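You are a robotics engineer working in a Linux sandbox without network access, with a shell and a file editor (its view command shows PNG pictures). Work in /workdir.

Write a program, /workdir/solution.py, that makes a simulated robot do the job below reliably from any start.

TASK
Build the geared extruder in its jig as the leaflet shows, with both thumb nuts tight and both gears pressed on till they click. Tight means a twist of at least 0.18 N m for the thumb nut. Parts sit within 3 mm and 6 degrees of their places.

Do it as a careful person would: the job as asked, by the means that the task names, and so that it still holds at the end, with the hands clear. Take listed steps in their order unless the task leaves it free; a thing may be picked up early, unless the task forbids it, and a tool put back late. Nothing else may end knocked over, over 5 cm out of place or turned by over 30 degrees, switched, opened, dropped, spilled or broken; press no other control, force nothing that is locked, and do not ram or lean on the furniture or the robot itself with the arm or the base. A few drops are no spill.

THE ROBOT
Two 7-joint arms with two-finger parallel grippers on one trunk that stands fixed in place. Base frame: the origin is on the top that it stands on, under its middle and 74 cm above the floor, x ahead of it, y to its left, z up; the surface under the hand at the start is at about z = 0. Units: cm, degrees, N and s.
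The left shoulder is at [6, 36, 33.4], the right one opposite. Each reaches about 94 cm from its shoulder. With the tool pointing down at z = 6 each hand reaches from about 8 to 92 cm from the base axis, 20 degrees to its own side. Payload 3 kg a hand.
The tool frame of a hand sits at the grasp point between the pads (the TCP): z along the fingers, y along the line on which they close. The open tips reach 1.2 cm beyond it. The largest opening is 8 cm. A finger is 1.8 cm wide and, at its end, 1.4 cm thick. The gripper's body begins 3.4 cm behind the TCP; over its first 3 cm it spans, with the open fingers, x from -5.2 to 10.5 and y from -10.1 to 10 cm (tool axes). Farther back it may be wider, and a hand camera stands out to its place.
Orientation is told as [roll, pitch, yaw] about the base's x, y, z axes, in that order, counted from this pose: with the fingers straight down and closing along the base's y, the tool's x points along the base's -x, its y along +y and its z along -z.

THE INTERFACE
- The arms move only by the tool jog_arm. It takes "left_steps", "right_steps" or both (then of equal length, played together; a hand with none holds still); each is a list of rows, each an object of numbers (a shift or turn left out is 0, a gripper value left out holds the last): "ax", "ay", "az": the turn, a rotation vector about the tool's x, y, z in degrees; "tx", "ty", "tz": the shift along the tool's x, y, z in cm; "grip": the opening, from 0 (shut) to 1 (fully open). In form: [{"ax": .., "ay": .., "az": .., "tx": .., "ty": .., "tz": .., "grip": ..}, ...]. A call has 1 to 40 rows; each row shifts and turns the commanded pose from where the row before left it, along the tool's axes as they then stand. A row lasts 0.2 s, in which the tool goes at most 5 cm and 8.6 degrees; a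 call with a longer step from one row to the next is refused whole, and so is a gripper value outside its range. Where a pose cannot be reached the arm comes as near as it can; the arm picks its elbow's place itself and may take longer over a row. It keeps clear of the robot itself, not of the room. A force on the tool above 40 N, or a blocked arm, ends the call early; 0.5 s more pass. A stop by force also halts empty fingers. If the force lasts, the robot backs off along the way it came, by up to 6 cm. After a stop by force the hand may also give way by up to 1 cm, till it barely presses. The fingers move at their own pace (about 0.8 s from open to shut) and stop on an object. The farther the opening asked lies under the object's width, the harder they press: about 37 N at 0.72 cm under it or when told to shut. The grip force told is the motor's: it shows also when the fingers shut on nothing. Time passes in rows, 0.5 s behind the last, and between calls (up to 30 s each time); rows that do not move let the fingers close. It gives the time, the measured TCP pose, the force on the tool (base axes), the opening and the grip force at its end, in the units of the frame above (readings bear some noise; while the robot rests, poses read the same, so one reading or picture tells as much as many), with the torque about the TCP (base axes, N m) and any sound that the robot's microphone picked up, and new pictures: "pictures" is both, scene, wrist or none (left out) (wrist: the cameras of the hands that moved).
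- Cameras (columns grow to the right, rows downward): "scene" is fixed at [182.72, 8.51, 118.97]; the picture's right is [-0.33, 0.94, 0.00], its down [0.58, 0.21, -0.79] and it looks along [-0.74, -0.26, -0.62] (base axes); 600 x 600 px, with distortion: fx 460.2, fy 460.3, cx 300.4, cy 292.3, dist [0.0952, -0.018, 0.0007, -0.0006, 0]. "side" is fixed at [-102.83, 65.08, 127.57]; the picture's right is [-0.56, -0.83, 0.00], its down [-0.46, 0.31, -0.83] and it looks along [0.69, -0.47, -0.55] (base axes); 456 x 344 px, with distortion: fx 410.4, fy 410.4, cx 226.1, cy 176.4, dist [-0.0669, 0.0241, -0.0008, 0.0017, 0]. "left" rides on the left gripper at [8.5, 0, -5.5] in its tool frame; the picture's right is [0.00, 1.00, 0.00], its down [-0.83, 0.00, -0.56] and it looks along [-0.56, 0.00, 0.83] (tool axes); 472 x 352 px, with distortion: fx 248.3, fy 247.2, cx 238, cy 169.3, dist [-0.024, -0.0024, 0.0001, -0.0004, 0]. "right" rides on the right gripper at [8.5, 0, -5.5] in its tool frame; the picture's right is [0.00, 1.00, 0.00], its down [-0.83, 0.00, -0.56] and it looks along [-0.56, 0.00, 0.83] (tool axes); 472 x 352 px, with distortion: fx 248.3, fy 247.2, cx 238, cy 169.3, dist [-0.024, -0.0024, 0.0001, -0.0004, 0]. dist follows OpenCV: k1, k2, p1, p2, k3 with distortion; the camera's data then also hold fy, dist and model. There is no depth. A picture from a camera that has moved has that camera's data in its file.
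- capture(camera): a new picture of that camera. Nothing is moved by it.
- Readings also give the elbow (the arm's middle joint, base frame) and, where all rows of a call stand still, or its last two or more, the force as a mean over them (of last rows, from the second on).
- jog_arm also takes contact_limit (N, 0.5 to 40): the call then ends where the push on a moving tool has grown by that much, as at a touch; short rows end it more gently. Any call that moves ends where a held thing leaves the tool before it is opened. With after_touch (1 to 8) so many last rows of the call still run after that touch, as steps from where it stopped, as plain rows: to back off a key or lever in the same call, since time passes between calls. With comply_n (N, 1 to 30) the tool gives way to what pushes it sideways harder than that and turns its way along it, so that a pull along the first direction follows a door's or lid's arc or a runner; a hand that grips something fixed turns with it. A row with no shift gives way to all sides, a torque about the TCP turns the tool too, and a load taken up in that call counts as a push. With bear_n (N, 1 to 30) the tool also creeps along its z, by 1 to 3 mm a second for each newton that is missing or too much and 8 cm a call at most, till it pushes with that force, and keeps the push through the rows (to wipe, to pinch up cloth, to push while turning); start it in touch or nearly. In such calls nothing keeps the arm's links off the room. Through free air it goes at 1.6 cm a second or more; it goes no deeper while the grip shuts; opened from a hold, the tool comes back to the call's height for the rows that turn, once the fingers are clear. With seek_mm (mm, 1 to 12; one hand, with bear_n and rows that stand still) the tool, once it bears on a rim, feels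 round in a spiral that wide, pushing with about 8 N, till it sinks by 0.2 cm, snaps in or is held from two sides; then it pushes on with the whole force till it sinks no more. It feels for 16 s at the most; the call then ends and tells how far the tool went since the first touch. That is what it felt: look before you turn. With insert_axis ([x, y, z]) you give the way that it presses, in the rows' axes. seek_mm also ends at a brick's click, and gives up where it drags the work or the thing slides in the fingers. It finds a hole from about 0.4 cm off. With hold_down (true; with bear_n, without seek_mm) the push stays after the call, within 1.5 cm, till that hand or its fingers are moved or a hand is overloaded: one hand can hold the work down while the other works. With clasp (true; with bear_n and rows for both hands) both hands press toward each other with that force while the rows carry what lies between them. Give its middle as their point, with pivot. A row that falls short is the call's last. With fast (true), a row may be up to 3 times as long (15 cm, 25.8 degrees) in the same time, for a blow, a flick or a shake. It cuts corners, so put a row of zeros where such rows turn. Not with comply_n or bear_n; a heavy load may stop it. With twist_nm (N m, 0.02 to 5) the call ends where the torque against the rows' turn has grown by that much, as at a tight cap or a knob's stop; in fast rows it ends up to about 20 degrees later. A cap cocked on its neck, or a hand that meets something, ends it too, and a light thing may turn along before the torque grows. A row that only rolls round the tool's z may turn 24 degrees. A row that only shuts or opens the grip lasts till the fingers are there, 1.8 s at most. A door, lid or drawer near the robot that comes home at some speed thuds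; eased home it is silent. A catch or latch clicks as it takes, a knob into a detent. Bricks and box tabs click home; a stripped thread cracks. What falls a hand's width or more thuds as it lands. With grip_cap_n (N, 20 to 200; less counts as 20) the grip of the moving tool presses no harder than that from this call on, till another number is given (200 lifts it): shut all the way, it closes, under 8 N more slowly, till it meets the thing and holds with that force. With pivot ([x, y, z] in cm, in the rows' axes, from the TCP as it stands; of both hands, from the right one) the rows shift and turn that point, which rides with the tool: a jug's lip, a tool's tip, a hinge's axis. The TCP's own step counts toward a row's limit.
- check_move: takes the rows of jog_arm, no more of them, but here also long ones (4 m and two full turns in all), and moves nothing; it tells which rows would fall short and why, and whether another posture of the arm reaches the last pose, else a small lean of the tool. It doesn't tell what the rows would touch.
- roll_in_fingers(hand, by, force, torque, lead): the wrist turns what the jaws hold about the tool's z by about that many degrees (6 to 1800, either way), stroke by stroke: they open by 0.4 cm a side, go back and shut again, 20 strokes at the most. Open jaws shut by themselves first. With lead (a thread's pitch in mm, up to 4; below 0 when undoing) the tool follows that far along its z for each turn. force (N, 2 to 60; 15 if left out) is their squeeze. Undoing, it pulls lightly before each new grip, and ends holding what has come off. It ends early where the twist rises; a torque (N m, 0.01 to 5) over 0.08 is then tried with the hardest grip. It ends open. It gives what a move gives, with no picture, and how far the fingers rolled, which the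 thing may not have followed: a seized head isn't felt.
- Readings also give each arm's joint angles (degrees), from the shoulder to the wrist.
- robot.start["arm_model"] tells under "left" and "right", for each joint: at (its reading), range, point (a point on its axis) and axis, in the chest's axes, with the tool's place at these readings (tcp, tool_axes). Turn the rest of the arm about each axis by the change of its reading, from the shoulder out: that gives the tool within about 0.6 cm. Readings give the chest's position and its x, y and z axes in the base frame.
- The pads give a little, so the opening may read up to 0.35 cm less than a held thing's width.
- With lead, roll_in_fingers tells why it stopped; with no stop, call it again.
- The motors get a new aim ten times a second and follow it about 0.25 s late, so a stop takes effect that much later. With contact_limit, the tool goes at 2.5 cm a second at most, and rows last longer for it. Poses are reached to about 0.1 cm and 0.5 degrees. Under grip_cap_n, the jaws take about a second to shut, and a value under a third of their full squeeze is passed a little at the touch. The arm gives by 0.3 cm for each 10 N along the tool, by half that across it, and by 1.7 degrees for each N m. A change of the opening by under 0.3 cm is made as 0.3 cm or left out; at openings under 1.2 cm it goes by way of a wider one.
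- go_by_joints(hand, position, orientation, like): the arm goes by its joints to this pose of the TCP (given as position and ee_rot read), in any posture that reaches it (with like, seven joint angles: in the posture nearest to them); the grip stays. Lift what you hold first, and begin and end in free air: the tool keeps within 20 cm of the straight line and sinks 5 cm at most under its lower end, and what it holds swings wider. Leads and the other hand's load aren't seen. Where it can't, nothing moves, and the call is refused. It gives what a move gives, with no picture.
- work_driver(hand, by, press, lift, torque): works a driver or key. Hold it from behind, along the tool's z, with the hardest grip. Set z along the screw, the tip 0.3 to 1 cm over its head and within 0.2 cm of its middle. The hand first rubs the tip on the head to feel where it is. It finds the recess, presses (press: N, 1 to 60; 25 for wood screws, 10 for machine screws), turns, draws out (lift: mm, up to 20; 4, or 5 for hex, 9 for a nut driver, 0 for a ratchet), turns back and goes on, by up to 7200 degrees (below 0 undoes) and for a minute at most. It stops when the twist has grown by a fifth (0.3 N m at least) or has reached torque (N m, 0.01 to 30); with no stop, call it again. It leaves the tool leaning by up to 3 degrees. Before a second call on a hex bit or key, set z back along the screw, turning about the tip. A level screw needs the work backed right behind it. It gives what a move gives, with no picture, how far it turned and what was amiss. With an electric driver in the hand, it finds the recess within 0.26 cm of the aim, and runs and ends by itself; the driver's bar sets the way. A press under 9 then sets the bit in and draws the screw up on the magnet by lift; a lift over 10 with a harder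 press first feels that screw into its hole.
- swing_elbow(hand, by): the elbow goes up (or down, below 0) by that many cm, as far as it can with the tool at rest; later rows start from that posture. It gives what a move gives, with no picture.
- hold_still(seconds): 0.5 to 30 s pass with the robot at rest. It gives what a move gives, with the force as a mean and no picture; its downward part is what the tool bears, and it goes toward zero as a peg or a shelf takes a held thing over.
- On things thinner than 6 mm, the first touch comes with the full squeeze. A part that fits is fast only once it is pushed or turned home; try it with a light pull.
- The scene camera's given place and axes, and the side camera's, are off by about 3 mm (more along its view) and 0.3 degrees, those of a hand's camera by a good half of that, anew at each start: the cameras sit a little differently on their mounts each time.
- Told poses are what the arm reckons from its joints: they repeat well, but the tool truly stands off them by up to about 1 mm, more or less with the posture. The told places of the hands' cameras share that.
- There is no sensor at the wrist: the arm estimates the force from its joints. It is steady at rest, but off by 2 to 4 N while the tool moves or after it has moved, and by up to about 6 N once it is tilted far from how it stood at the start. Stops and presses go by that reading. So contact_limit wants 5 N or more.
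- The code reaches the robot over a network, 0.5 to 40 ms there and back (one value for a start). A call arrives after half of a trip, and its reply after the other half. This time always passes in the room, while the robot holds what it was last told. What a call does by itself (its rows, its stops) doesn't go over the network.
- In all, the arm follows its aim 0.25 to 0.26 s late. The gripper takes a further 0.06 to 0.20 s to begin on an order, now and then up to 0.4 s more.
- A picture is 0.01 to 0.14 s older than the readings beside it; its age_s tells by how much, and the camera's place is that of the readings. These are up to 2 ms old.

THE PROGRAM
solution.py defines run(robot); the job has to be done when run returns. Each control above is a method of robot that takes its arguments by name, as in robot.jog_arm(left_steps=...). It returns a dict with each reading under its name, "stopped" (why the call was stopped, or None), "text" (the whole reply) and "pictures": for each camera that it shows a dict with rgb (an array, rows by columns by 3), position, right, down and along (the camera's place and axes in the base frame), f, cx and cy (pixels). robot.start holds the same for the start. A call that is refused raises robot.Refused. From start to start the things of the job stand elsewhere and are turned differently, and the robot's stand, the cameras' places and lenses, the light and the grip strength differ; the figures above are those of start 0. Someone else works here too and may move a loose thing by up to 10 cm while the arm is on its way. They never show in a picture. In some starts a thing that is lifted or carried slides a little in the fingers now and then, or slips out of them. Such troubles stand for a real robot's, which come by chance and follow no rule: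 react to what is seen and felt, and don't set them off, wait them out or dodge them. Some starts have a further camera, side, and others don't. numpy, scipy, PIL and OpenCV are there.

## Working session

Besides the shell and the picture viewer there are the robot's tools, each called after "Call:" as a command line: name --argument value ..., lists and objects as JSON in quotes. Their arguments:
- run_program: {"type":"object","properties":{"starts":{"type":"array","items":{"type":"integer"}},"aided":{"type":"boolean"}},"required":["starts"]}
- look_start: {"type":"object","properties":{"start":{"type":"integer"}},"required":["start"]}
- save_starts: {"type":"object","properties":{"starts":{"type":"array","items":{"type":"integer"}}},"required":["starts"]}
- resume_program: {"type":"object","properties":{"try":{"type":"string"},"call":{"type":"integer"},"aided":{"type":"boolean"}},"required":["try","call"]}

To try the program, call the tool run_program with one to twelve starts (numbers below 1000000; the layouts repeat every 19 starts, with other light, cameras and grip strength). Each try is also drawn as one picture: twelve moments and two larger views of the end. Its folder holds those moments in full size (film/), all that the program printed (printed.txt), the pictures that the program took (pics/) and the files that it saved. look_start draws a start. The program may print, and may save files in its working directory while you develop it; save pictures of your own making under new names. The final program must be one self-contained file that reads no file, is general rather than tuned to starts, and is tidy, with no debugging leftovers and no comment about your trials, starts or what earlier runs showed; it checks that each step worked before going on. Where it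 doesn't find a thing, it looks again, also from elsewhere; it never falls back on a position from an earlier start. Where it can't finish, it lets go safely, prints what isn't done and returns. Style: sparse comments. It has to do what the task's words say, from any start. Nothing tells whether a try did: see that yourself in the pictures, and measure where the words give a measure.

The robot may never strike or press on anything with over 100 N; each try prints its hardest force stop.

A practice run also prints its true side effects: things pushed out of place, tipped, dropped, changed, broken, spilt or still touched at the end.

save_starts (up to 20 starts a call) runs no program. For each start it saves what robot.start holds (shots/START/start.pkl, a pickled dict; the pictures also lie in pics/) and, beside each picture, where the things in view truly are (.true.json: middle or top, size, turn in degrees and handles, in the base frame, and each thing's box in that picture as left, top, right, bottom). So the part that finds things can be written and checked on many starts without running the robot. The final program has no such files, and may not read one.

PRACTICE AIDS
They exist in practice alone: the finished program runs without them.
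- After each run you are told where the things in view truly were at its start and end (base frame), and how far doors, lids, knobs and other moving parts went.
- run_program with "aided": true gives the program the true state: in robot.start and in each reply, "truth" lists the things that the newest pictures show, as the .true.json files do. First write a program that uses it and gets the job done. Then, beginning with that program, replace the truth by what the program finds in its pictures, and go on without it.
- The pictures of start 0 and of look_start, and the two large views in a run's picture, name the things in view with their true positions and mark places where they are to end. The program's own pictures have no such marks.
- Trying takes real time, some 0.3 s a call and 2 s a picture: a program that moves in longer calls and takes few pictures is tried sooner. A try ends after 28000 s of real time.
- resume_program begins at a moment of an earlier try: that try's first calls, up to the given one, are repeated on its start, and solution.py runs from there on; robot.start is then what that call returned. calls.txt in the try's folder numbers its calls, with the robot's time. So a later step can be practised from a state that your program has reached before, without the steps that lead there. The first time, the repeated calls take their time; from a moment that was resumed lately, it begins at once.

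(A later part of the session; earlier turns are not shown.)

Call:
run_program --starts '[209,210,211,212,213,214,215,216,217,218,219,220]'

```text
start 209: the program ran to its end; ended at 1409 s after 552 calls; force stops 0; side effects: none; picture: runs/049_start209/film.png
truly, at the start (base frame, cm): extruder motor middle [72.5, 13.0, 4.0], turned -129.0 degrees; sealed bearing middle [75.7, -3.0, 2.0], turned 180.0 degrees; drive shaft middle [64.2, -3.0, 3.4], turned 180.0 degrees; idler arm middle [73.0, -14.5, 1.8], turned 103.0 degrees; sealed bearing middle [70.2, -3.0, 2.0], turned 180.0 degrees; idler spring middle [77.8, 6.7, 1.4], turned -98.0 degrees; filament guide middle [38.6, -1.7, 1.8], turned -112.0 degrees; cover plate middle [47.7, -9.0, 2.1], turned -180.0 degrees; thumb nut middle [14.9, 1.4, 1.6], turned 125.0 degrees; thumb nut middle [22.8, -0.8, 1.6], turned 141.0 degrees; small gear middle [15.5, -12.4, 1.9], turned 83.0 degrees; large gear middle [29.5, -10.7, 1.9], turned -111.0 degrees; extruder leaflet middle [47.5, -30.2, 13.3], turned 180.0 degrees; extruder frame middle [47.7, 6.0, 3.6], turned -180.0 degrees; extruder kit board middle [47.7, -1.5, 1.0], turned -180.0 degrees
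truly, at the end (base frame, cm): extruder motor middle [50.9, 6.1, 4.5], turned -90.0 degrees; sealed bearing middle [44.3, 6.1, 4.2], turned 110.0 degrees; drive shaft middle [46.5, 6.0, 5.5], turned -106.0 degrees; idler arm middle [44.0, 6.8, 4.0], turned -179.0 degrees; idler spring middle [42.1, 8.0, 3.6], turned 0.0 degrees; filament guide middle [45.9, 8.8, 4.0], turned 180.0 degrees; cover plate middle [47.7, 6.1, 5.5], turned 180.0 degrees; thumb nut middle [54.4, 6.1, 6.6], turned 125.0 degrees; thumb nut middle [41.3, 6.1, 6.6], turned 158.0 degrees; small gear middle [51.0, 6.1, 7.0], turned 0.0 degrees; large gear middle [46.5, 6.0, 7.0], turned 156.0 degrees; extruder leaflet middle [47.5, -30.2, 13.3], turned 180.0 degrees
The extruder is built.

start 210: the program ran to its end; ended at 1374 s after 535 calls; force stops 0; side effects: none; picture: runs/049_start210/film.png
truly, at the start (base frame, cm): extruder motor middle [40.8, -2.3, 4.0], turned -130.0 degrees; sealed bearing middle [75.7, -3.0, 2.0], turned 180.0 degrees; drive shaft middle [64.2, -3.0, 3.4], turned 180.0 degrees; idler arm middle [64.6, -10.2, 1.8], turned 173.0 degrees; sealed bearing middle [70.2, -3.0, 2.0], turned 180.0 degrees; idler spring middle [80.3, -12.2, 1.4], turned -8.0 degrees; filament guide middle [67.5, 14.6, 1.8], turned 55.0 degrees; cover plate middle [47.7, -9.0, 2.1], turned -180.0 degrees; thumb nut middle [25.7, 11.4, 1.6], turned 50.0 degrees; thumb nut middle [55.2, 13.9, 1.6], turned 146.0 degrees; small gear middle [46.3, -16.8, 1.9], turned 135.0 degrees; large gear middle [33.9, 12.0, 1.9], turned -109.0 degrees; extruder leaflet middle [50.7, -30.4, 13.3], turned -178.0 degrees; extruder kit board middle [47.7, -1.5, 1.0], turned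 -180.0 degrees; extruder frame middle [47.7, 6.0, 3.6], turned -180.0 degrees
truly, at the end (base frame, cm): extruder motor middle [50.9, 6.1, 4.5], turned 0.0 degrees; drive shaft middle [46.4, 5.9, 5.5], turned -102.0 degrees; idler arm middle [43.9, 6.7, 4.0], turned -180.0 degrees; idler spring middle [42.0, 7.9, 3.6], turned 0.0 degrees; filament guide middle [45.8, 8.7, 4.0], turned -180.0 degrees; cover plate middle [47.6, 6.0, 5.5], turned 180.0 degrees; thumb nut middle [54.2, 6.0, 6.6], turned 68.0 degrees; thumb nut middle [41.1, 6.0, 6.6], turned -156.0 degrees; small gear middle [50.9, 6.0, 7.0], turned -131.0 degrees; large gear middle [46.4, 5.9, 7.0], turned -24.0 degrees; extruder leaflet middle [50.7, -30.4, 13.3], turned -178.0 degrees
The extruder is built.

start 211: the program ran to its end; ended at 1530 s after 570 calls; force stops 0; side effects: none; picture: runs/049_start211/film.png
truly, at the start (base frame, cm): extruder motor middle [60.6, -10.5, 4.0], turned -153.0 degrees; sealed bearing middle [75.7, -3.0, 2.0], turned 180.0 degrees; drive shaft middle [64.2, -3.0, 3.4], turned 180.0 degrees; idler arm middle [80.8, 3.1, 1.8], turned 154.0 degrees; sealed bearing middle [70.2, -3.0, 2.0], turned 180.0 degrees; idler spring middle [52.8, 13.0, 1.4], turned -93.0 degrees; filament guide middle [76.0, -11.9, 1.8], turned -158.0 degrees; cover plate middle [47.7, -9.0, 2.1], turned -180.0 degrees; thumb nut middle [42.8, -16.2, 1.6], turned -103.0 degrees; thumb nut middle [19.8, 11.5, 1.6], turned -120.0 degrees; small gear middle [20.1, 6.1, 1.9], turned -83.0 degrees; large gear middle [31.7, -5.6, 1.9], turned 44.0 degrees; extruder leaflet middle [47.7, -29.5, 13.3], turned 180.0 degrees; extruder frame middle [47.7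, 6.0, 3.6], turned -180.0 degrees; extruder kit board middle [47.7, -1.5, 1.0], turned -180.0 degrees
truly, at the end (base frame, cm): extruder motor middle [51.0, 6.1, 4.5], turned -90.0 degrees; sealed bearing middle [44.5, 6.1, 4.2], turned 103.0 degrees; drive shaft middle [46.4, 6.1, 5.5], turned -23.0 degrees; idler arm middle [44.2, 6.8, 4.0], turned 178.0 degrees; sealed bearing middle [46.4, 6.1, 3.4], turned -30.0 degrees; idler spring middle [42.1, 8.2, 3.6], turned 0.0 degrees; filament guide middle [46.0, 8.8, 4.0], turned 180.0 degrees; cover plate middle [47.7, 6.1, 5.5], turned 180.0 degrees; thumb nut middle [41.3, 6.1, 6.6], turned 131.0 degrees; thumb nut middle [54.4, 6.1, 6.6], turned -104.0 degrees; small gear middle [51.0, 6.2, 7.0], turned 156.0 degrees; large gear middle [46.4, 6.1, 7.0], turned -43.0 degrees; extruder leaflet middle [47.7, -29.5, 13.3], turned 180.0 degrees
The extruder is built.

start 212: the program ran to its end; ended at 1523 s after 561 calls; force stops 1, the hardest at 40 N; side effects: none; picture: runs/049_start212/film.png
truly, at the start (base frame, cm): extruder motor middle [69.6, -15.2, 4.0], turned -33.0 degrees; sealed bearing middle [75.7, -3.0, 2.0], turned -180.0 degrees; drive shaft middle [64.2, -3.0, 3.4], turned 180.0 degrees; idler arm middle [79.3, 14.2, 1.8], turned 123.0 degrees; sealed bearing middle [70.2, -3.0, 2.0], turned -180.0 degrees; idler spring middle [56.0, 0.5, 1.4], turned 63.0 degrees; filament guide middle [46.0, -14.9, 1.8], turned -123.0 degrees; cover plate middle [47.7, -9.0, 2.1], turned -180.0 degrees; thumb nut middle [14.6, 10.9, 1.6], turned 42.0 degrees; thumb nut middle [24.2, -16.6, 1.6], turned -136.0 degrees; small gear middle [41.1, -3.1, 1.9], turned 45.0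 degrees; large gear middle [13.5, -8.4, 1.8], turned 71.0 degrees; extruder leaflet middle [46.1, -30.7, 13.3], turned -178.0 degrees; extruder frame middle [47.7, 6.0, 3.6], turned -180.0 degrees; extruder kit board middle [47.7, -1.5, 1.0], turned -180.0 degrees
truly, at the end (base frame, cm): extruder motor middle [51.1, 5.9, 4.5], turned 90.0 degrees; cover plate middle [47.9, 6.0, 5.5], turned 180.0 degrees; thumb nut middle [41.3, 6.0, 6.6], turned 78.0 degrees; thumb nut middle [54.4, 6.0, 6.6], turned -88.0 degrees; small gear middle [51.1, 5.9, 7.0], turned -26.0 degrees; large gear middle [46.6, 5.9, 7.0], turned 46.0 degrees; extruder leaflet middle [46.1, -30.7, 13.3], turned -178.0 degrees
The extruder is built.

start 213: the program ran to its end; ended at 1572 s after 624 calls; force stops 0; side effects: none; picture: runs/049_start213/film.png
truly, at the start (base frame, cm): extruder motor middle [59.5, -10.0, 4.0], turned 158.0 degrees; sealed bearing middle [75.7, -3.0, 2.0], turned -180.0 degrees; drive shaft middle [64.2, -3.0, 3.4], turned -180.0 degrees; idler arm middle [78.0, -15.2, 1.8], turned -130.0 degrees; sealed bearing middle [70.2, -3.0, 2.0], turned -180.0 degrees; idler spring middle [65.9, -11.0, 1.4], turned -15.0 degrees; filament guide middle [85.1, 0.3, 1.0], turned -64.0 degrees; cover plate middle [47.7, -9.0, 2.1], turned -180.0 degrees; thumb nut middle [32.1, 13.3, 1.6], turned 163.0 degrees; thumb nut middle [42.9, -14.6, 1.6], turned -97.0 degrees; small gear middle [19.8, -14.9, 1.9], turned -129.0 degrees; large gear middle [44.3, 14.9, 1.9], turned 16.0 degrees; extruder leaflet middle [44.4, -30.3, 13.3], turned 180.0 degrees; extruder frame middle [47.7, 6.0, 3.6], turned -180.0 degrees; extruder kit board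 middle [47.7, -1.5, 1.0], turned -180.0 degrees
truly, at the end (base frame, cm): extruder motor middle [51.0, 5.8, 4.5], turned -90.0 degrees; sealed bearing middle [44.4, 5.9, 4.2], turned 174.0 degrees; drive shaft middle [46.5, 5.8, 5.5], turned -106.0 degrees; idler arm middle [44.1, 6.6, 4.0], turned 179.0 degrees; idler spring middle [42.3, 7.9, 3.6], turned -1.0 degrees; filament guide middle [46.0, 8.6, 4.0], turned -180.0 degrees; cover plate middle [47.8, 5.8, 5.5], turned 180.0 degrees; thumb nut middle [41.3, 5.9, 6.6], turned -153.0 degrees; thumb nut middle [54.4, 5.9, 6.6], turned 139.0 degrees; small gear middle [51.0, 5.8, 7.0], turned 0.0 degrees; large gear middle [46.5, 5.8, 7.0], turned 121.0 degrees; extruder leaflet middle [44.4, -30.3, 13.3], turned 180.0 degrees
idler arm: it slipped out of the fingers
idler bearing: it slipped out of the fingers
spring: it slipped out of the fingers
spring: it slipped out of the fingers
large gear: it slipped out of the fingers
The extruder is built.

start 214: the program ran to its end; ended at 1389 s after 528 calls; force stops 0; side effects: none; picture: runs/049_start214/film.png
truly, at the start (base frame, cm): extruder motor middle [52.4, 15.0, 4.0], turned -69.0 degrees; sealed bearing middle [75.7, -3.0, 2.0], turned -180.0 degrees; drive shaft middle [64.2, -3.0, 3.4], turned -180.0 degrees; idler arm middle [84.8, 7.5, 1.2], turned -19.0 degrees; sealed bearing middle [70.2, -3.0, 2.0], turned -180.0 degrees; idler spring middle [66.1, 10.2, 1.7], turned -74.0 degrees; filament guide middle [65.5, -10.5, 1.8], turned -146.0 degrees; cover plate middle [47.7, -9.0, 2.1], turned -180.0 degrees; thumb nut middle [27.9, -1.3, 1.6], turned 172.0 degrees; thumb nut middle [37.9, 13.4, 1.6],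 turned -28.0 degrees; small gear middle [30.8, -8.0, 1.9], turned -78.0 degrees; large gear middle [18.2, 13.0, 1.9], turned -87.0 degrees; extruder leaflet middle [47.4, -29.9, 13.3], turned -179.0 degrees; extruder frame middle [47.7, 6.0, 3.6], turned -180.0 degrees; extruder kit board middle [47.7, -1.5, 1.0], turned -180.0 degrees
truly, at the end (base frame, cm): extruder motor middle [51.1, 5.9, 4.5], turned 0.0 degrees; sealed bearing middle [44.6, 5.9, 4.2], turned 114.0 degrees; drive shaft middle [46.7, 5.9, 5.5], turned -106.0 degrees; idler arm middle [44.3, 6.6, 4.0], turned 177.0 degrees; sealed bearing middle [46.7, 5.9, 3.4], turned -46.0 degrees; idler spring middle [42.4, 7.8, 3.6], turned 180.0 degrees; filament guide middle [46.1, 8.7, 4.0], turned -180.0 degrees; cover plate middle [48.0, 5.9, 5.5], turned 180.0 degrees; thumb nut middle [54.5, 5.9, 6.6], turned -110.0 degrees; thumb nut middle [41.4, 5.9, 6.6], turned 12.0 degrees; small gear middle [51.1, 5.9, 7.0], turned -161.0 degrees; large gear middle [46.7, 5.9, 7.0], turned 153.0 degrees; extruder leaflet middle [47.4, -29.9, 13.3], turned -179.0 degrees
The extruder is built.

start 215: the program ran to its end; ended at 1387 s after 524 calls; force stops 1, the hardest at 40 N; side effects: none; picture: runs/049_start215/film.png
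truly, at the start (base frame, cm): extruder motor middle [65.6, 12.3, 4.0], turned -95.0 degrees; sealed bearing middle [75.7, -3.0, 2.0], turned 180.0 degrees; drive shaft middle [64.2, -3.0, 3.4], turned 180.0 degrees; idler arm middle [58.0, 15.0, 1.8], turned 9.0 degrees; sealed bearing middle [70.2, -3.0, 2.0], turned 180.0 degrees; idler spring middle [61.8, 0.1, 1.4], turned -6.0 degrees; filament guide middle [60.5, -13.2, 1.8], turned -123.0 degrees; cover plate middle [47.7, -9.0, 2.1], turned -180.0 degrees; thumb nut middle [42.0, -2.8, 1.6], turned -112.0 degrees; thumb nut middle [36.1, -14.4, 1.6], turned 47.0 degrees; small gear middle [52.8, 13.9, 1.9], turned -46.0 degrees; large gear middle [19.1, -8.3, 1.9], turned 145.0 degrees; extruder leaflet middle [50.0, -31.6, 13.3], turned -180.0 degrees; extruder frame middle [47.7, 6.0, 3.6], turned -180.0 degrees; extruder kit board middle [47.7, -1.5, 1.0], turned -180.0 degrees
truly, at the end (base frame, cm): extruder motor middle [51.0, 6.0, 4.5], turned 0.0 degrees; sealed bearing middle [44.5, 6.0, 4.2], turned 105.0 degrees; drive shaft middle [46.4, 6.0, 5.5], turned -105.0 degrees; idler arm middle [44.2, 6.8, 4.0], turned 179.0 degrees; idler spring middle [42.1, 7.9, 3.6], turned 0.0 degrees; filament guide middle [46.0, 8.7, 4.0], turned 180.0 degrees; cover plate middle [47.8, 6.0, 5.5], turned -180.0 degrees; thumb nut middle [41.3, 6.0, 6.6], turned -57.0 degrees; thumb nut middle [54.4, 6.0, 6.6], turned -60.0 degrees; small gear middle [51.0, 6.0, 7.0], turned -131.0 degrees; large gear middle [46.4, 6.0, 7.0], turned -102.0 degrees; extruder leaflet middle [50.0, -31.6, 13.3], turned -180.0 degrees
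The extruder is built.

start 216: the program ran to its end; ended at 2956 s after 505 calls; force stops 0; side effects: none; picture: runs/049_start216/film.png
truly, at the start (base frame, cm): extruder motor middle [84.6, -7.0, 3.6], turned 152.0 degrees; sealed bearing middle [75.7, -3.0, 2.0], turned -180.0 degrees; drive shaft middle [64.2, -3.0, 3.4], turned -180.0 degrees; idler arm middle [63.2, -9.7, 1.8], turned -167.0 degrees; sealed bearing middle [70.2, -3.0, 2.0], turned -180.0 degrees; idler spring middle [43.6, 0.1, 1.4], turned -131.0 degrees; filament guide middle [55.4, 13.6, 1.8], turned 105.0 degrees; cover plate middle [47.7, -9.0, 2.1], turned -180.0 degrees; thumb nut middle [58.3, -6.4, 1.6], turned 103.0 degrees; thumb nut middle [35.8, 1.2, 1.6], turned -91.0 degrees; large gear middle [17.8, 12.5, 1.9], turned 15.0 degrees; extruder leaflet middle [45.7, -31.0, 13.3], turned -180.0 degrees; extruder kit board middle [47.7, -1.5, 1.0], turned -180.0 degrees; extruder frame middle [47.7, 6.0, 3.6], turned -180.0 degrees
truly, at the end (base frame, cm): extruder motor middle [84.6, -7.0, 3.6], turned 152.0 degrees; sealed bearing middle [75.7, -3.0, 2.0], turned -180.0 degrees; drive shaft middle [64.2, -3.0, 3.4], turned -180.0 degrees; idler arm middle [63.2, -9.7, 1.8], turned -167.0 degrees; sealed bearing middle [70.2, -3.0, 2.0], turned -180.0 degrees; filament guide middle [55.4, 13.6, 1.8], turned 105.0 degrees; cover plate middle [47.7, -9.0, 2.1], turned -180.0 degrees; thumb nut middle [58.3, -6.4, 1.6], turned 103.0 degrees; thumb nut middle [35.8, 1.2, 1.6], turned -91.0 degrees; small gear middle [35.8, -17.0, 1.9], turned -175.0 degrees; large gear middle [17.8, 12.5, 1.9], turned 15.0 degrees; extruder leaflet middle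 [45.7, -31.0, 13.3], turned -180.0 degrees
motor: it is not to be seen
motor: it is no longer where it was
motor: it is no longer where it was
motor: it is not to be seen
motor: it is not to be seen
motor: it is not to be seen
motor: it is not to be seen
motor: it is no longer where it was
Stopped: the motor could not be built in.
Not done: the motor is not built in; the shaft bearing is not built in; the drive shaft is not built in; the idler arm is not built in; the idler bearing is not built in; the spring is not built in; the filament guide is not built in; the cover plate is not built in; the first thumb nut is not built in; the second thumb nut is not built in; the small gear is not built in; the large gear is not built in.

start 217: the program ran to its end; ended at 1200 s after 311 calls; force stops 0; side effects: none; picture: runs/049_start217/film.png
truly, at the start (base frame, cm): extruder motor middle [78.6, 11.4, 4.0], turned 132.0 degrees; sealed bearing middle [75.7, -3.0, 2.0], turned 180.0 degrees; drive shaft middle [64.2, -3.0, 3.4], turned 180.0 degrees; idler arm middle [85.2, -4.9, 1.0], turned 3.0 degrees; sealed bearing middle [70.2, -3.0, 2.0], turned 180.0 degrees; idler spring middle [45.8, 11.0, 1.4], turned 175.0 degrees; filament guide middle [54.7, -3.8, 1.8], turned -39.0 degrees; cover plate middle [47.7, -9.0, 2.1], turned -180.0 degrees; thumb nut middle [37.2, -13.2, 1.6], turned 0.0 degrees; thumb nut middle [38.4, -2.1, 1.6], turned -145.0 degrees; small gear middle [39.1, 13.8, 1.9], turned 11.0 degrees; large gear middle [17.1, 2.8, 1.9], turned 166.0 degrees; extruder leaflet middle [46.3, -31.0, 13.3], turned 179.0 degrees; extruder frame middle [47.7, 6.0, 3.6], turned -180.0 degrees; extruder kit board middle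 [47.7, -1.5, 1.0], turned -180.0 degrees
truly, at the end (base frame, cm): extruder motor middle [50.9, 6.1, 4.5], turned 180.0 degrees; sealed bearing middle [44.4, 6.1, 4.2], turned 105.0 degrees; drive shaft middle [46.4, 5.9, 5.5], turned -96.0 degrees; idler arm middle [44.1, 6.8, 4.0], turned 178.0 degrees; sealed bearing middle [46.5, 6.0, 3.4], turned -114.0 degrees; idler spring middle [48.0, 9.7, 1.4], turned 178.0 degrees; filament guide middle [54.7, -3.8, 1.8], turned -39.0 degrees; cover plate middle [47.7, -9.0, 2.1], turned 180.0 degrees; thumb nut middle [37.2, -13.2, 1.6], turned 0.0 degrees; thumb nut middle [38.4, -2.1, 1.6], turned -145.0 degrees; small gear middle [39.1, 13.8, 1.9], turned 11.0 degrees; large gear middle [17.1, 2.8, 1.9], turned 166.0 degrees; extruder leaflet middle [46.3, -31.0, 13.3], turned 179.0 degrees
spring: the fingers cannot get at it
spring: the fingers cannot get at it
spring: the fingers cannot get at it
spring: the fingers cannot get at it
spring: the fingers cannot get at it
spring: the fingers cannot get at it
spring: the fingers cannot get at it
spring: the fingers cannot get at it
Stopped: the spring could not be built in.
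Not done: the spring is not built in; the filament guide is not built in; the cover plate is not built in; the first thumb nut is not built in; the second thumb nut is not built in; the small gear is not built in; the large gear is not built in.

start 218: the program ran to its end; ended at 1297 s after 506 calls; force stops 0; side effects: none; picture: runs/049_start218/film.png
truly, at the start (base frame, cm): extruder motor middle [57.3, -2.7, 4.0], turned 100.0 degrees; sealed bearing middle [75.7, -3.0, 2.0], turned -180.0 degrees; drive shaft middle [64.2, -3.0, 3.4], turned 180.0 degrees; idler arm middle [85.0, -7.1, 1.0], turned -162.0 degrees; sealed bearing middle [70.2, -3.0, 2.0], turned -180.0 degrees; idler spring middle [76.5, 0.5, 1.4], turned 163.0 degrees; filament guide middle [80.3, 8.5, 1.8], turned 59.0 degrees; cover plate middle [47.7, -9.0, 2.1], turned -180.0 degrees; thumb nut middle [35.3, -8.7, 1.6], turned 169.0 degrees; thumb nut middle [37.9, -1.2, 1.6], turned -80.0 degrees; small gear middle [43.7, 13.6, 1.9], turned 4.0 degrees; large gear middle [16.6, 11.2, 1.9], turned -84.0 degrees; extruder leaflet middle [44.9, -31.1, 13.3], turned -180.0 degrees; extruder frame middle [47.7, 6.0, 3.6], turned -180.0 degrees; extruder kit board middle [47.7, -1.5, 1.0], turned -180.0 degrees
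truly, at the end (base frame, cm): extruder motor middle [51.0, 6.2, 4.5], turned -180.0 degrees; sealed bearing middle [44.4, 6.1, 4.2], turned 119.0 degrees; drive shaft middle [46.4, 6.0, 5.5], turned -104.0 degrees; idler arm middle [44.0, 6.8, 4.0], turned -179.0 degrees; sealed bearing middle [46.4, 6.0, 3.4], turned -125.0 degrees; idler spring middle [42.1, 8.1, 3.6], turned -180.0 degrees; filament guide middle [46.0, 8.9, 4.0], turned -180.0 degrees; cover plate middle [47.7, 6.1, 5.5], turned 180.0 degrees; thumb nut middle [54.4, 6.1, 6.6], turned -142.0 degrees; thumb nut middle [41.3, 6.1, 6.6], turned -35.0 degrees; small gear middle [51.0, 6.1, 7.0], turned -66.0 degrees; large gear middle [46.4, 6.0, 7.0], turned 154.0 degrees; extruder leaflet middle [44.9, -31.1, 13.3], turned -180.0 degrees
The extruder is built.

start 219: the program ran to its end; ended at 1363 s after 544 calls; force stops 0; side effects: none; picture: runs/049_start219/film.png
truly, at the start (base frame, cm): extruder motor middle [75.9, -14.3, 4.0], turned 154.0 degrees; sealed bearing middle [75.7, -3.0, 2.0], turned -180.0 degrees; drive shaft middle [64.2, -3.0, 3.4], turned -180.0 degrees; idler arm middle [56.4, -1.2, 1.8], turned 104.0 degrees; sealed bearing middle [70.2, -3.0, 2.0], turned -180.0 degrees; idler spring middle [80.1, -4.7, 1.4], turned 162.0 degrees; filament guide middle [59.9, 7.4, 1.8], turned -95.0 degrees; cover plate middle [47.7, -9.0, 2.1], turned -180.0 degrees; thumb nut middle [16.7, -0.7, 1.6], turned -67.0 degrees; thumb nut middle [14.4, -11.6, 1.6], turned -63.0 degrees; small gear middle [15.5, 10.6, 1.9], turned -167.0 degrees; large gear middle [27.7, 9.5, 1.9], turned 71.0 degrees; extruder leaflet middle [50.1, -30.5, 13.3],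 turned 180.0 degrees; extruder frame middle [47.7, 6.0, 3.6], turned -180.0 degrees; extruder kit board middle [47.7, -1.5, 1.0], turned -180.0 degrees
truly, at the end (base frame, cm): extruder motor middle [51.1, 6.1, 4.5], turned 90.0 degrees; sealed bearing middle [44.4, 6.0, 4.2], turned 74.0 degrees; drive shaft middle [46.6, 6.0, 5.5], turned 105.0 degrees; idler arm middle [44.1, 6.8, 4.0], turned 180.0 degrees; sealed bearing middle [46.5, 6.0, 3.4], turned 124.0 degrees; idler spring middle [42.2, 8.0, 3.6], turned 0.0 degrees; filament guide middle [46.0, 8.8, 4.0], turned -180.0 degrees; cover plate middle [47.8, 6.1, 5.5], turned -180.0 degrees; thumb nut middle [41.3, 6.0, 6.6], turned -51.0 degrees; thumb nut middle [54.4, 6.1, 6.6], turned -22.0 degrees; small gear middle [51.1, 6.2, 7.0], turned 64.0 degrees; large gear middle [46.6, 6.0, 7.0], turned -33.0 degrees; extruder leaflet middle [50.1, -30.5, 13.3], turned 180.0 degrees
The extruder is built.

start 220: the program ran to its end; ended at 1657 s after 619 calls; force stops 0; side effects: none; picture: runs/049_start220/film.png
truly, at the start (base frame, cm): extruder motor middle [69.3, 12.9, 4.0], turned 147.0 degrees; sealed bearing middle [75.7, -3.0, 2.0], turned 180.0 degrees; drive shaft middle [64.2, -3.0, 3.4], turned 180.0 degrees; idler arm middle [57.4, 12.8, 1.8], turned -119.0 degrees; sealed bearing middle [70.2, -3.0, 2.0], turned 180.0 degrees; idler spring middle [83.3, -1.3, 0.6], turned 91.0 degrees; filament guide middle [52.2, -2.2, 1.8], turned -104.0 degrees; cover plate middle [47.7, -9.0, 2.1], turned -180.0 degrees; thumb nut middle [27.4, -15.3, 1.6], turned -144.0 degrees; thumb nut middle [28.0, -4.4, 1.6], turned 76.0 degrees; small gear middle [22.7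, 1.1, 1.9], turned 70.0 degrees; large gear middle [14.1, 2.9, 1.9], turned -81.0 degrees; extruder leaflet middle [47.3, -30.4, 13.3], turned -178.0 degrees; extruder frame middle [47.7, 6.0, 3.6], turned -180.0 degrees; extruder kit board middle [47.7, -1.5, 1.0], turned -180.0 degrees
truly, at the end (base frame, cm): extruder motor middle [51.0, 6.0, 4.5], turned 180.0 degrees; sealed bearing middle [44.4, 6.0, 4.2], turned 68.0 degrees; drive shaft middle [46.5, 5.9, 5.5], turned -105.0 degrees; idler arm middle [44.1, 6.7, 4.0], turned 178.0 degrees; idler spring middle [42.2, 7.9, 3.6], turned 180.0 degrees; filament guide middle [46.0, 8.7, 4.0], turned 180.0 degrees; cover plate middle [47.8, 6.0, 5.5], turned 180.0 degrees; thumb nut middle [54.3, 6.0, 6.6], turned -62.0 degrees; thumb nut middle [41.2, 6.0, 6.6], turned -50.0 degrees; small gear middle [51.0, 6.0, 7.0], turned 157.0 degrees; large gear middle [46.5, 5.9, 7.0], turned 71.0 degrees; extruder leaflet middle [47.3, -30.4, 13.3], turned -178.0 degrees
idler bearing: it slipped out of the fingers
second thumb nut: it slipped out of the fingers
second thumb nut: it slipped out of the fingers
large gear: it slipped out of the fingers
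The extruder is built.
```

```bash
cd /workdir && md5sum solution.py && ls runs/049_start216/pics | grep png | tr '\n' ' ' && python3 - <<'E'
import cv2,numpy as np,glob
fs=sorted(f for f in glob.glob('runs/049_start216/pics/*.png'))
fs=[f for f in fs if '/000_' not in f or 'scene' in f][:24]
ims=[]
for f in fs:
    im=cv2.resize(cv2.imread(f),(400,298));cv2.putText(im,f.split('/')[-1][:-4],(5,22),0,0.7,(0,0,255),2);ims.append(im)
cv2.imwrite('/tmp/a.jpg',np.vstack([np.hstack(ims[i:i+4]) for i in range(0,24,4)]),[1,88])
E
```

```text
5aae0a67f1c5e4b0d31b1511f48f0a6c  solution.py
000_left.png 000_right.png 000_scene.png 000_side.png 006_left.png 009_left.png 011_left.png 014_left.png 016_left.png 019_left.png 021_left.png 024_left.png 027_left.png 032_right.png 034_right.png 037_right.png 041_right.png 043_right.png 046_right.png 049_right.png 051_right.png 054_right.png 056_right.png 059_right.png 061_right.png 064_right.png 066_right.png 069_right.png 071_right.png 073_right.png 075_right.png 078_right.png 080_right.png 083_right.png 085_right.png 088_right.png 090_right.png 092_right.png 095_right.png 097_right.png 099_right.png 102_right.png 104_right.png 107_right.png 110_right.png 113_right.png 115_right.png 117_right.png 119_right.png 121_right.png 124_right.png 128_right.png 130_right.png 133_right.png 135_right.png 140_left.png 143_left.png 148_left.png 150_left.png 153_left.png 155_left.png 158_left.png 160_left.png 163_left.png 166_left.png 169_left.png 171_left.png 173_left.png 175_left.png 177_left.png 179_left.png 183_left.png 186_left.png 189_right.png 192_right.png 199_right.png 201_right.png 203_right.png 205_right.png 208_right.png 210_right.png 212_right.png 214_right.png 218_left.png 220_left.png 222_left.png 224_left.png 226_left.png 228_left.png 231_left.png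 233_left.png 236_left.png 238_left.png 240_left.png 243_left.png 245_left.png 247_left.png 249_left.png 252_left.png 256_right.png 259_right.png 264_right.png 266_right.png 268_right.png 270_right.png 273_right.png 275_right.png 277_right.png 280_right.png 283_right.png 285_right.png 287_right.png 289_right.png 291_right.png 293_right.png 295_right.png 297_right.png 300_right.png 302_right.png 304_right.png 306_right.png 308_right.png 310_right.png 312_right.png 314_right.png 317_right.png 319_right.png 321_right.png 323_right.png 325_right.png 327_right.png 333_right.png 335_right.png 337_right.png 339_right.png 341_right.png 344_right.png 348_right.png 350_right.png 352_right.png 354_right.png 356_right.png 358_right.png 360_right.png 362_right.png 365_right.png 367_right.png 369_right.png 371_right.png 373_right.png 375_right.png 377_right.png 379_right.png 381_right.png 384_right.png 386_right.png 388_right.png 390_right.png 393_right.png 396_right.png 398_right.png 403_right.png 405_right.png 407_right.png 409_right.png 411_right.png 413_right.png 415_right.png 417_right.png 421_right.png 423_right.png 425_right.png 427_right.png 429_right.png 431_right.png 434_right.png 436_right.png 438_right.png 440_right.png 443_right.png 445_right.png 447_right.png 449_right.png 451_right.png 453_right.png 455_right.png 457_right.png 459_right.png 462_right.png 465_right.png 467_right.png 472_right.png 474_right.png 476_right.png 478_right.png 480_right.png 482_right.png 484_right.png 486_right.png 489_right.png 491_right.png 493_right.png 495_right.png 497_right.png 499_right.png 501_right.png 504_right.png 506_right.png 508_right.png 510_right.png 513_right.png 515_right.png 517_right.png 519_right.png 521_right.png 523_right.png 526_right.png 528_right.png 530_right.png 533_left.png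 536_left.png 541_left.png 543_left.png 545_left.png 547_left.png 549_left.png 551_left.png 553_left.png 
```

View /tmp/a.jpg

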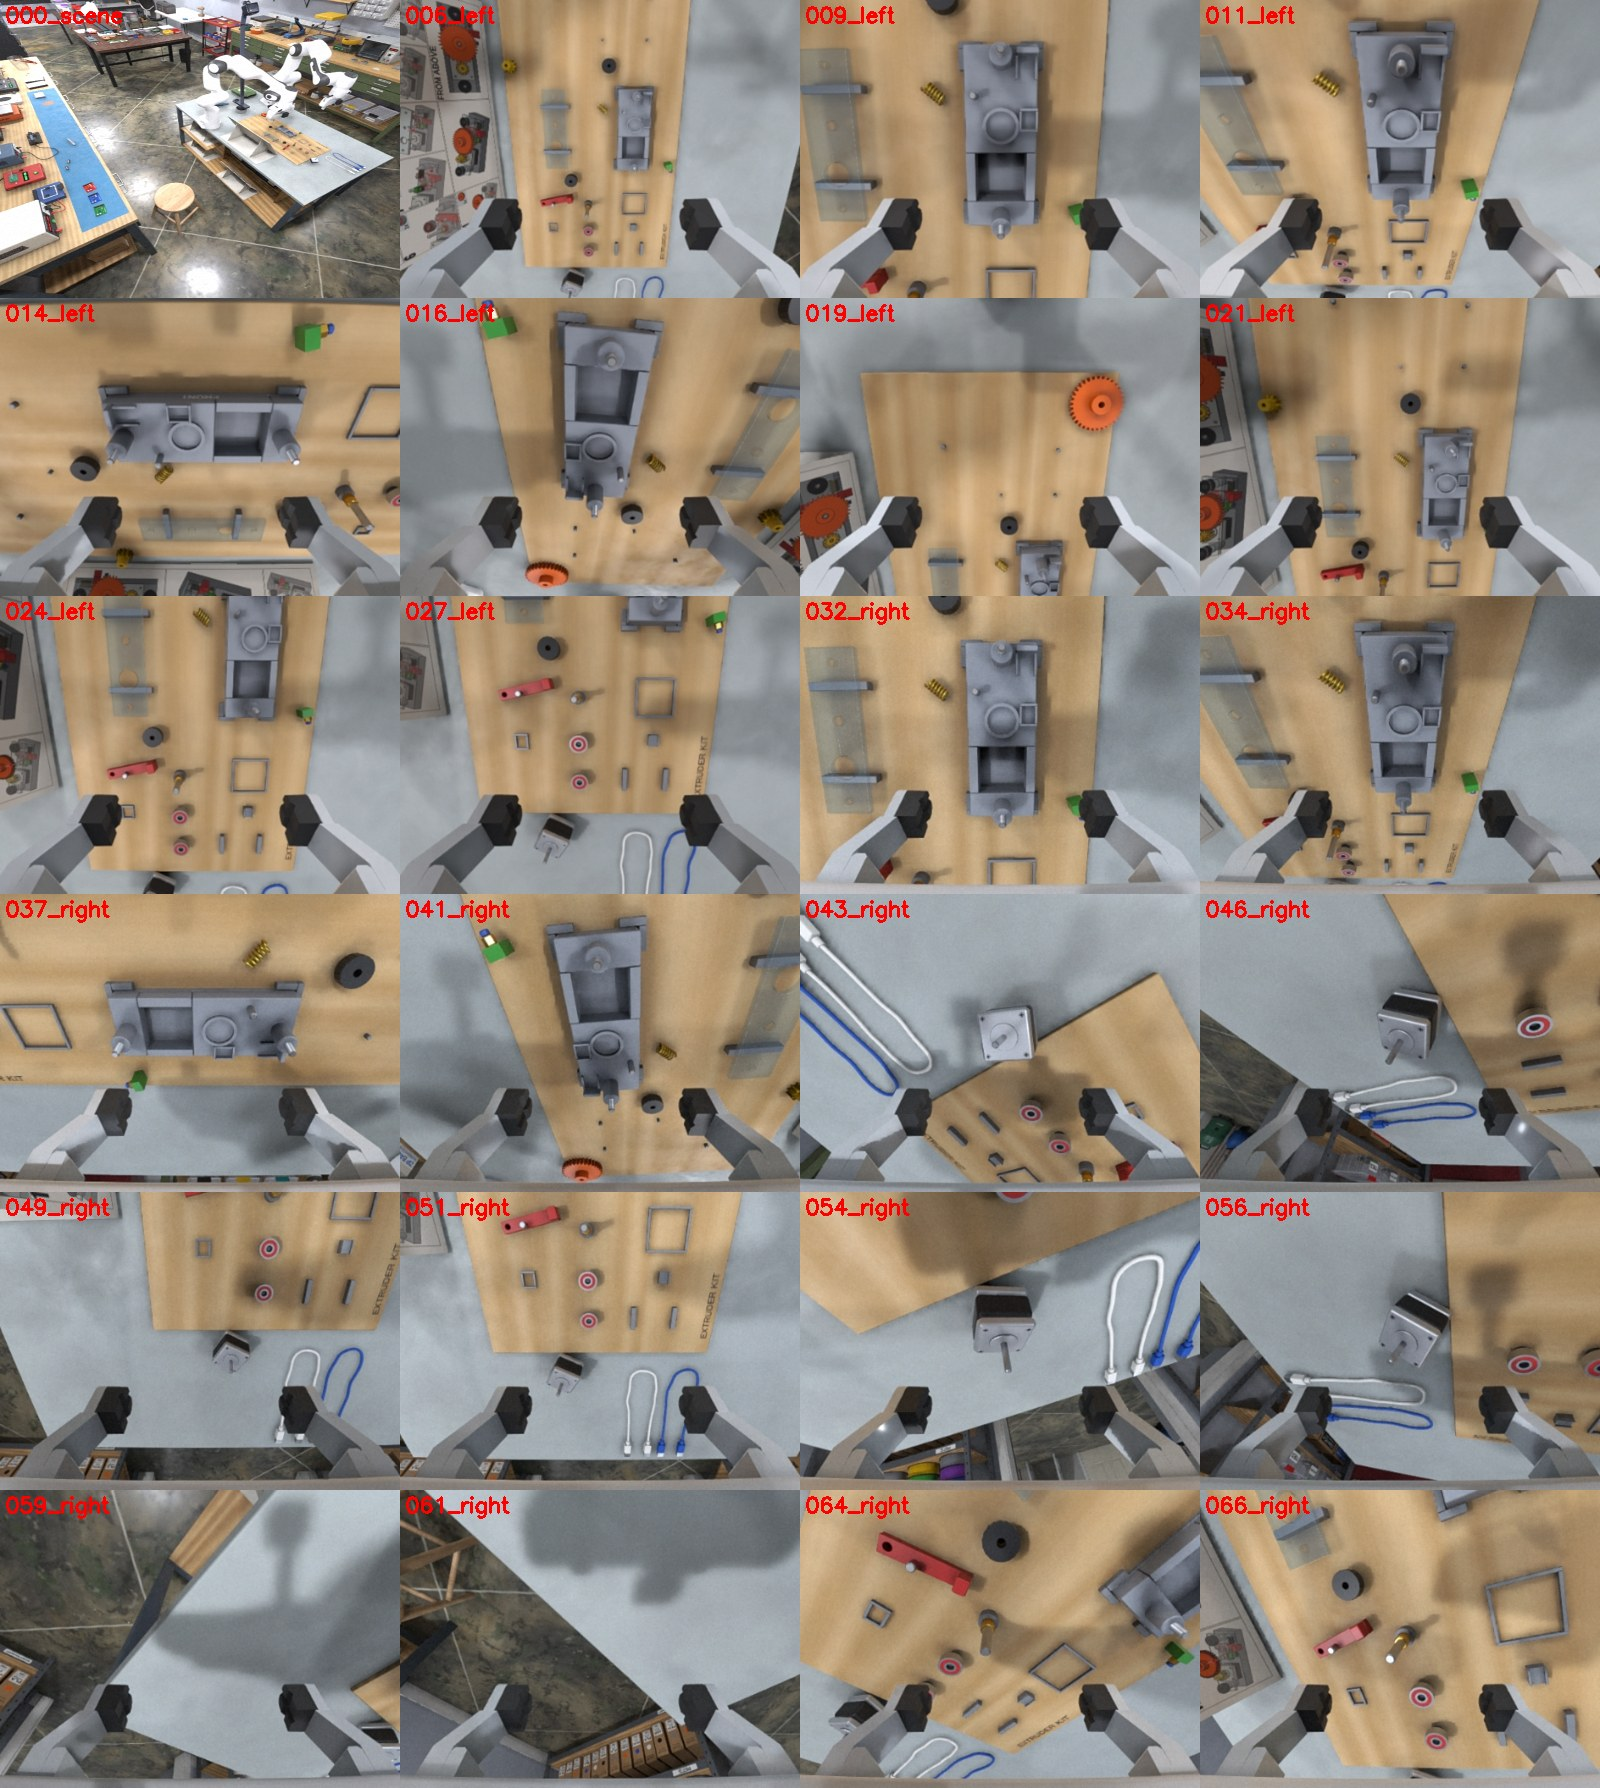

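```bash
cd /workdir && sed -n 372,552p solution.py && sed -n 1460,1482p solution.py
```

```text
def spins(n, axis=EZ):
    return [pose(R=rot(axis * 360 * i / n)) for i in range(n)]


class Kind:
    """A kind of part. A grip is (middle, closing axis, width, half sizes of the gripped faces, cost)."""

    def __init__(self, name, shape, colour, period=360, yaws=24, alike=None, grips=(), fallen=(), squat=True):
        self.name, self.shape, self.colour, self.grips = name, shape, colour, grips
        self.sure = 0.3 if any(shape.tinted) else 0.2
        self.period, self.alike = period, alike or spins(1)
        self.upright = [rot(EZ * period * i / yaws) for i in range(yaws)]
        self.rests = [np.eye(3)] + [rot(turn) for turn in fallen]
        self.leans = [rot(S[:3, 0] * 15) for S in spins(4)] if squat else []  # from these it falls back to rest
        self.fallen = [S[:3, :3] @ rest for rest in self.rests[1:] for S in spins(24)]

    def tilt(self, T, other):
        """The angle between the part's main axis in two poses."""
        axis = 0 if self.colour == "coil" else 2
        return min(angle_between((T @ S)[:3, axis], other[:3, axis]) for S in self.alike)

    def levelled(self, T):
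        """The nearest pose in which the part would rest on a level surface."""
        ups = [(T @ S)[:3, :3] @ rest.T @ EZ for S in self.alike for rest in self.rests]
        return turned(self.shape, T, swing(max(ups, key=lambda up: up[2]), EZ) @ T[:3, :3])


ON_SIDE, OVER = EY * 90, EY * 180
FRAME = Kind("frame", frame_shape(), "grey", yaws=72)
KIT_BOARD = Kind("board", board_shape(), None)
LEAFLET = Kind("leaflet", leaflet_shape(), None)
MOTOR = Kind("motor", motor_shape(), "black", 90, 9, spins(4),
             [((0, 0, 2.8), EY, 4.2, (0.9, 0, 0.95), 0)]
             + [((0, 0, 5.5), S[:3, 1], 0.5, (0, 0, 0.8), 5) for S in spins(16)[:4]], [ON_SIDE])
BEARING = Kind("bearing", bearing_shape(), "red", 0, 1,
               [S @ F for S in spins(24) for F in (pose(), pose(EZ * 0.8, rot(OVER)))],
               [((0, 0, 0.4), EY, 2.4, (0, 0, 0.4), 0)], [ON_SIDE])
SHAFT = Kind("drive shaft", shaft_shape(), "yellow", 0, 1, spins(24),
             [((0, 0, 3.6), EY, 0.77, (0, 0, 0.9), 0), ((0, 0, 1.4), EY, 1.2, (0, 0, 0.5), 3)], [ON_SIDE], squat=False)
IDLER = Kind("idler arm", idler_shape(), "red", 360, 36, None,
             [((0, 0, 0.4), EX, 1.4, (0, 0.7, 0.4), 0), ((0, 2.6, 0.4), EX, 1.4, (0, 0.9, 0.4), 0.3),
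              ((-0.06, 5.85, 1.4), EY, 1.1, (0.6, 0, 0.6), 1.5), ((0, 2.85, 0.4), EY, 7.1, (0.7, 0, 0.4), 4)],
             [ON_SIDE, -ON_SIDE, OVER])
GUIDE = Kind("filament guide", guide_shape(), "green and blue", 360, 24, None,
             [((0, 0, 1.4), EX, 1.4, (0, 0.5, 0.6), 0), ((0, 0, 0.6), EX, 1.4, (0, 0.5, 0.6), 0.5),
              ((-0.25, 0.55, 1.25), EY, 2.1, (0.3, 0, 0.3), 1.0)]
             + [((-0.25, 1.0, 1.24), S[:3, 0], 0.85, (0, 0.4, 0), 6) for S in spins(8, EY)[:4]],
             [ON_SIDE, -ON_SIDE, EX * 90, OVER, EX * -36, EX * -157])
SPRING = Kind("spring", spring_shape(), "coil", 180, 18, [S @ F for S in spins(24, EX) for F in spins(2)],
              [((0, 0, 0), EX, 2.2, (0, 0.45, 0.45), 0), ((0, 0, 0), EY, 1.2, (0.9, 0, 0), 0)], [ON_SIDE])
COVER = Kind("cover plate", cover_shape(), "clear", 360, 72, None,
             [((x, 0, 0.3), EY, 4.4, (0.9, 0, 0.3), 0.4 * abs(x)) for x in (0.6, -4, 4, -6.6, 6.6)], squat=False)
NUT = Kind("thumb nut", nut_shape(), "black", 0, 1, spins(24),
           [((0, 0, 1.0), EY, 2.6, (0, 0, 0.5), 0), ((0, 0, 0.25), EY, 1.4, (0, 0, 0.25), 3)], [ON_SIDE, OVER])
PINION = Kind("small gear", gear_shape(11, 0.88, 1.28, 0.75, 0.26), "yellow", 360 / 11, 4, spins(11),
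              [((0, 0, 1.55), EY, 1.5, (0, 0, 0.55), 0), ((0, 0, 0.5), EY, 2.5, (0, 0, 0.5), 3)], [ON_SIDE, OVER])
WHEEL = Kind("large gear", gear_shape(34, 3.17, 3.58, 1.2, 0.395), "orange", 360 / 34, 4, spins(34),
             [((0, 0, 1.55), EY, 2.4, (0, 0, 0.55), 0), ((0, 0, 0.5), EY, 7.15, (0, 0, 0.5), 4)], [ON_SIDE, OVER])


class Body:
    def __init__(self, kind, T, shape=None):
        self.kind, self.shape, self.T = kind, shape or kind.shape, T
        self.seat = None  # its pose in the kit's axes, once it is built in
        self.placed = False  # whether it was felt to go onto a stud or a shaft, and so stands upright
        self.worked = 0  # how often it was pressed or tightened where it is
        self.locked = False  # whether it has clicked home or withstood the twist

    def middle(self):
        return apply(self.T, self.shape.middle())


# ---------------------------------------------------------------- vision

WOOD = np.array([190.0, 150.0, 97.0], np.float32)
BINS = 8


def ramp(x, zero, one):
    return np.clip((x - zero) / (one - zero), 0, 1)


def wood_colour(rgb):
    image = cv2.blur(rgb, (3, 3)).astype(np.float32)
    r, g, b = image.transpose(2, 0, 1)
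    wood = (r > 1.08 * g) & (r < 1.7 * g) & (b < 0.85 * g) & (b > 0.4 * g) & (r > 1.5 * b) & (g > 0.7 * np.median(g))
    return np.median(image[wood], 0) if wood.mean() > 0.03 else None


def camera_of(picture):
    u, _, vt = np.linalg.svd(np.c_[picture["right"], picture["down"], picture["along"]])
    return pose(picture["position"], u @ vt)


class View:
    """A wrist picture, white-balanced on the board's wood."""

    def __init__(self, picture, tool, gap, mount, wood):
        self.T = tool @ mount
        self.tool, self.fingers = tool, Body(None, tool, finger_shape(gap))
        self.focal = np.array([picture["f"], picture.get("fy", picture["f"])])
        self.centre = np.array([picture["cx"], picture["cy"]]) - 0.5
        self.lens = np.asarray(picture.get("dist", np.zeros(5)), float)
        self.image = cv2.GaussianBlur(picture["rgb"].astype(np.float32) * (WOOD / wood), (0, 0), 0.65)
        self.size = np.array(self.image.shape[1::-1])
        gx, gy = (cv2.Scharr(self.image, -1, *d) / 16 for d in ((1, 0), (0, 1)))
        self.noise = float(np.median(norm(gx)))
        slopes = np.array([norm(gx * x + gy * y) for x, y in circle(1, 2 * BINS)[:BINS].tolist()])
        excess = (slopes - np.roll(slopes, BINS // 2, 0) - self.noise).clip(0)
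        self.edges = excess / (excess + 10)

    def _distort(self, xy):
        k1, k2, p1, p2, k3 = self.lens
        x, y = xy[..., 0], xy[..., 1]
        r = x * x + y * y
        g = 1 + r * (k1 + r * (k2 + r * k3))
        return np.stack([x * g + 2 * p1 * x * y + p2 * (r + 2 * x * x), y * g + p1 * (r + 2 * y * y) + 2 * p2 * x * y], -1)

    def project(self, points):
        c = (points - self.T[:3, 3]) @ self.T[:3, :3]
        return self._distort((c[..., :2] / c[..., 2:].clip(0.5)).clip(-1.8, 1.8)) * self.focal + self.centre

    def depth(self, points):
        return (points - self.T[:3, 3]) @ self.T[:3, 2]

    def rays(self, pixels):
        seen = xy = (pixels - self.centre) / self.focal
        for _ in range(3):
            xy = xy + seen - self._distort(xy)
        return xy @ self.T[:3, :2].T + self.T[:3, 2]

    def on_level(self, pixel, z):
        ray = self.rays(pixel)
        return self.T[:3, 3] + ray * (z - self.T[2, 3]) / min(ray[2], -0.05)

    def shows(self, pixels, margin=4):
        return ((pixels >= margin) & (pixels < self.size - 1 - margin)).all(-1)

    def at(self, image, pixels):
        x, y = np.moveaxis(np.rint(pixels).astype(int).clip(0, self.size - 1), -1, 0)
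        return image[y, x]

    def tint(self, colour):
        """How much each pixel has the colour, from 0 to 1."""
        r, g, b = self.image.transpose(2, 0, 1) + 4
        warm, blue = r / g, b / g
        if colour == "red":
            return ramp(warm, 1.35, 1.65) * ramp(blue, 0.6, 0.72)
        if colour == "orange":
            return ramp(warm, 1.45, 1.75) * ramp(blue, 0.9, 0.78)
        if colour.startswith("green"):
            return ramp(warm, 0.98, 0.82) * (ramp(blue, 1.05, 0.9) + ramp(blue, 1.2, 1.4) * colour.endswith("blue"))
        if colour == "black":
            return ramp(r, 135, 100) * np.maximum(ramp(blue, 0.66, 0.78), ramp(r, 70, 50)) * ramp(blue, 1.5, 1.3)
        if colour == "grey":
            return ramp(blue, 0.69, 0.76) * ramp(warm, 1.23, 1.16)
        if colour == "clear":
            film = ramp(blue, 0.66, 0.7) * ramp(blue, 0.88, 0.82) * ramp(warm, 1.26, 1.21)
            return cv2.morphologyEx(cv2.blur(film, (3, 3)), cv2.MORPH_OPEN, disc(5))
        yellow = ramp(blue, 0.58, 0.46) * ramp(warm, 0.9, 1.05) * ramp(warm, 1.95, 1.7)
        return cv2.morphologyEx(yellow, cv2.MORPH_CLOSE, disc(3)) if colour == "coil" else yellow

    def depth_map(self, bodies, box=None):
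        """The depth at which the fingers or the bodies block each pixel."""
        box = np.array([[0, 0], self.size]) if box is None else box
        nearest = np.full(self.size[::-1], 1e3, np.float32)
        for body in [self.fingers, *bodies]:
            eye = apply(inv(body.T), self.T[:3, 3])
            for solid in body.shape.solids:
                corners = apply(body.T, solid[2])
                pixels = self.project(corners) if self.depth(corners).min() > 0.5 else box
                x0, y0 = np.maximum(pixels.min(0) - 3, box[0]).astype(int)
                x1, y1 = np.minimum(pixels.max(0) + 4, box[1]).astype(int)
                if x0 < x1 and y0 < y1:
                    rays = self.rays(np.stack(np.meshgrid(np.arange(x0, x1), np.arange(y0, y1)), -1))
                    hit = body.shape.cast(eye, rays @ body.T[:3, :3], solid)[..., 0]
                    nearest[y0:y1, x0:x1] = np.minimum(nearest[y0:y1, x0:x1], hit)
        return cv2.erode(nearest, disc(2))

    def blobs(self, colour, z, least, most, known=()):
    def search(self, kind, near=None):
        """Looks for a part round where it was last, and then all over the table."""
        def around():
            return [self.wide_view(max(near[0] - 6, 14), max(near[1], -6) + aside) for aside in (-5, 5)]

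        looks = [partial(self.survey_views, aside) for aside in (7, -5, 20)]
        for look in looks if near is None else [around] + looks:
            views, dismissed = look(), []
            for _ in range(3):
                score, T = self.world.spot(kind, views, dismissed, fallen=True)
                if score < 0.8 * kind.sure:
                    break
                part = Body(kind, T)
                self.world.parts.append(part)
                if self.study(part):
                    return part
                self.world.parts.remove(part)
                dismissed.append(part.middle())
        raise Mishap("it is not to be seen")

    # ---- planning

    def seat_of(self, step):
```

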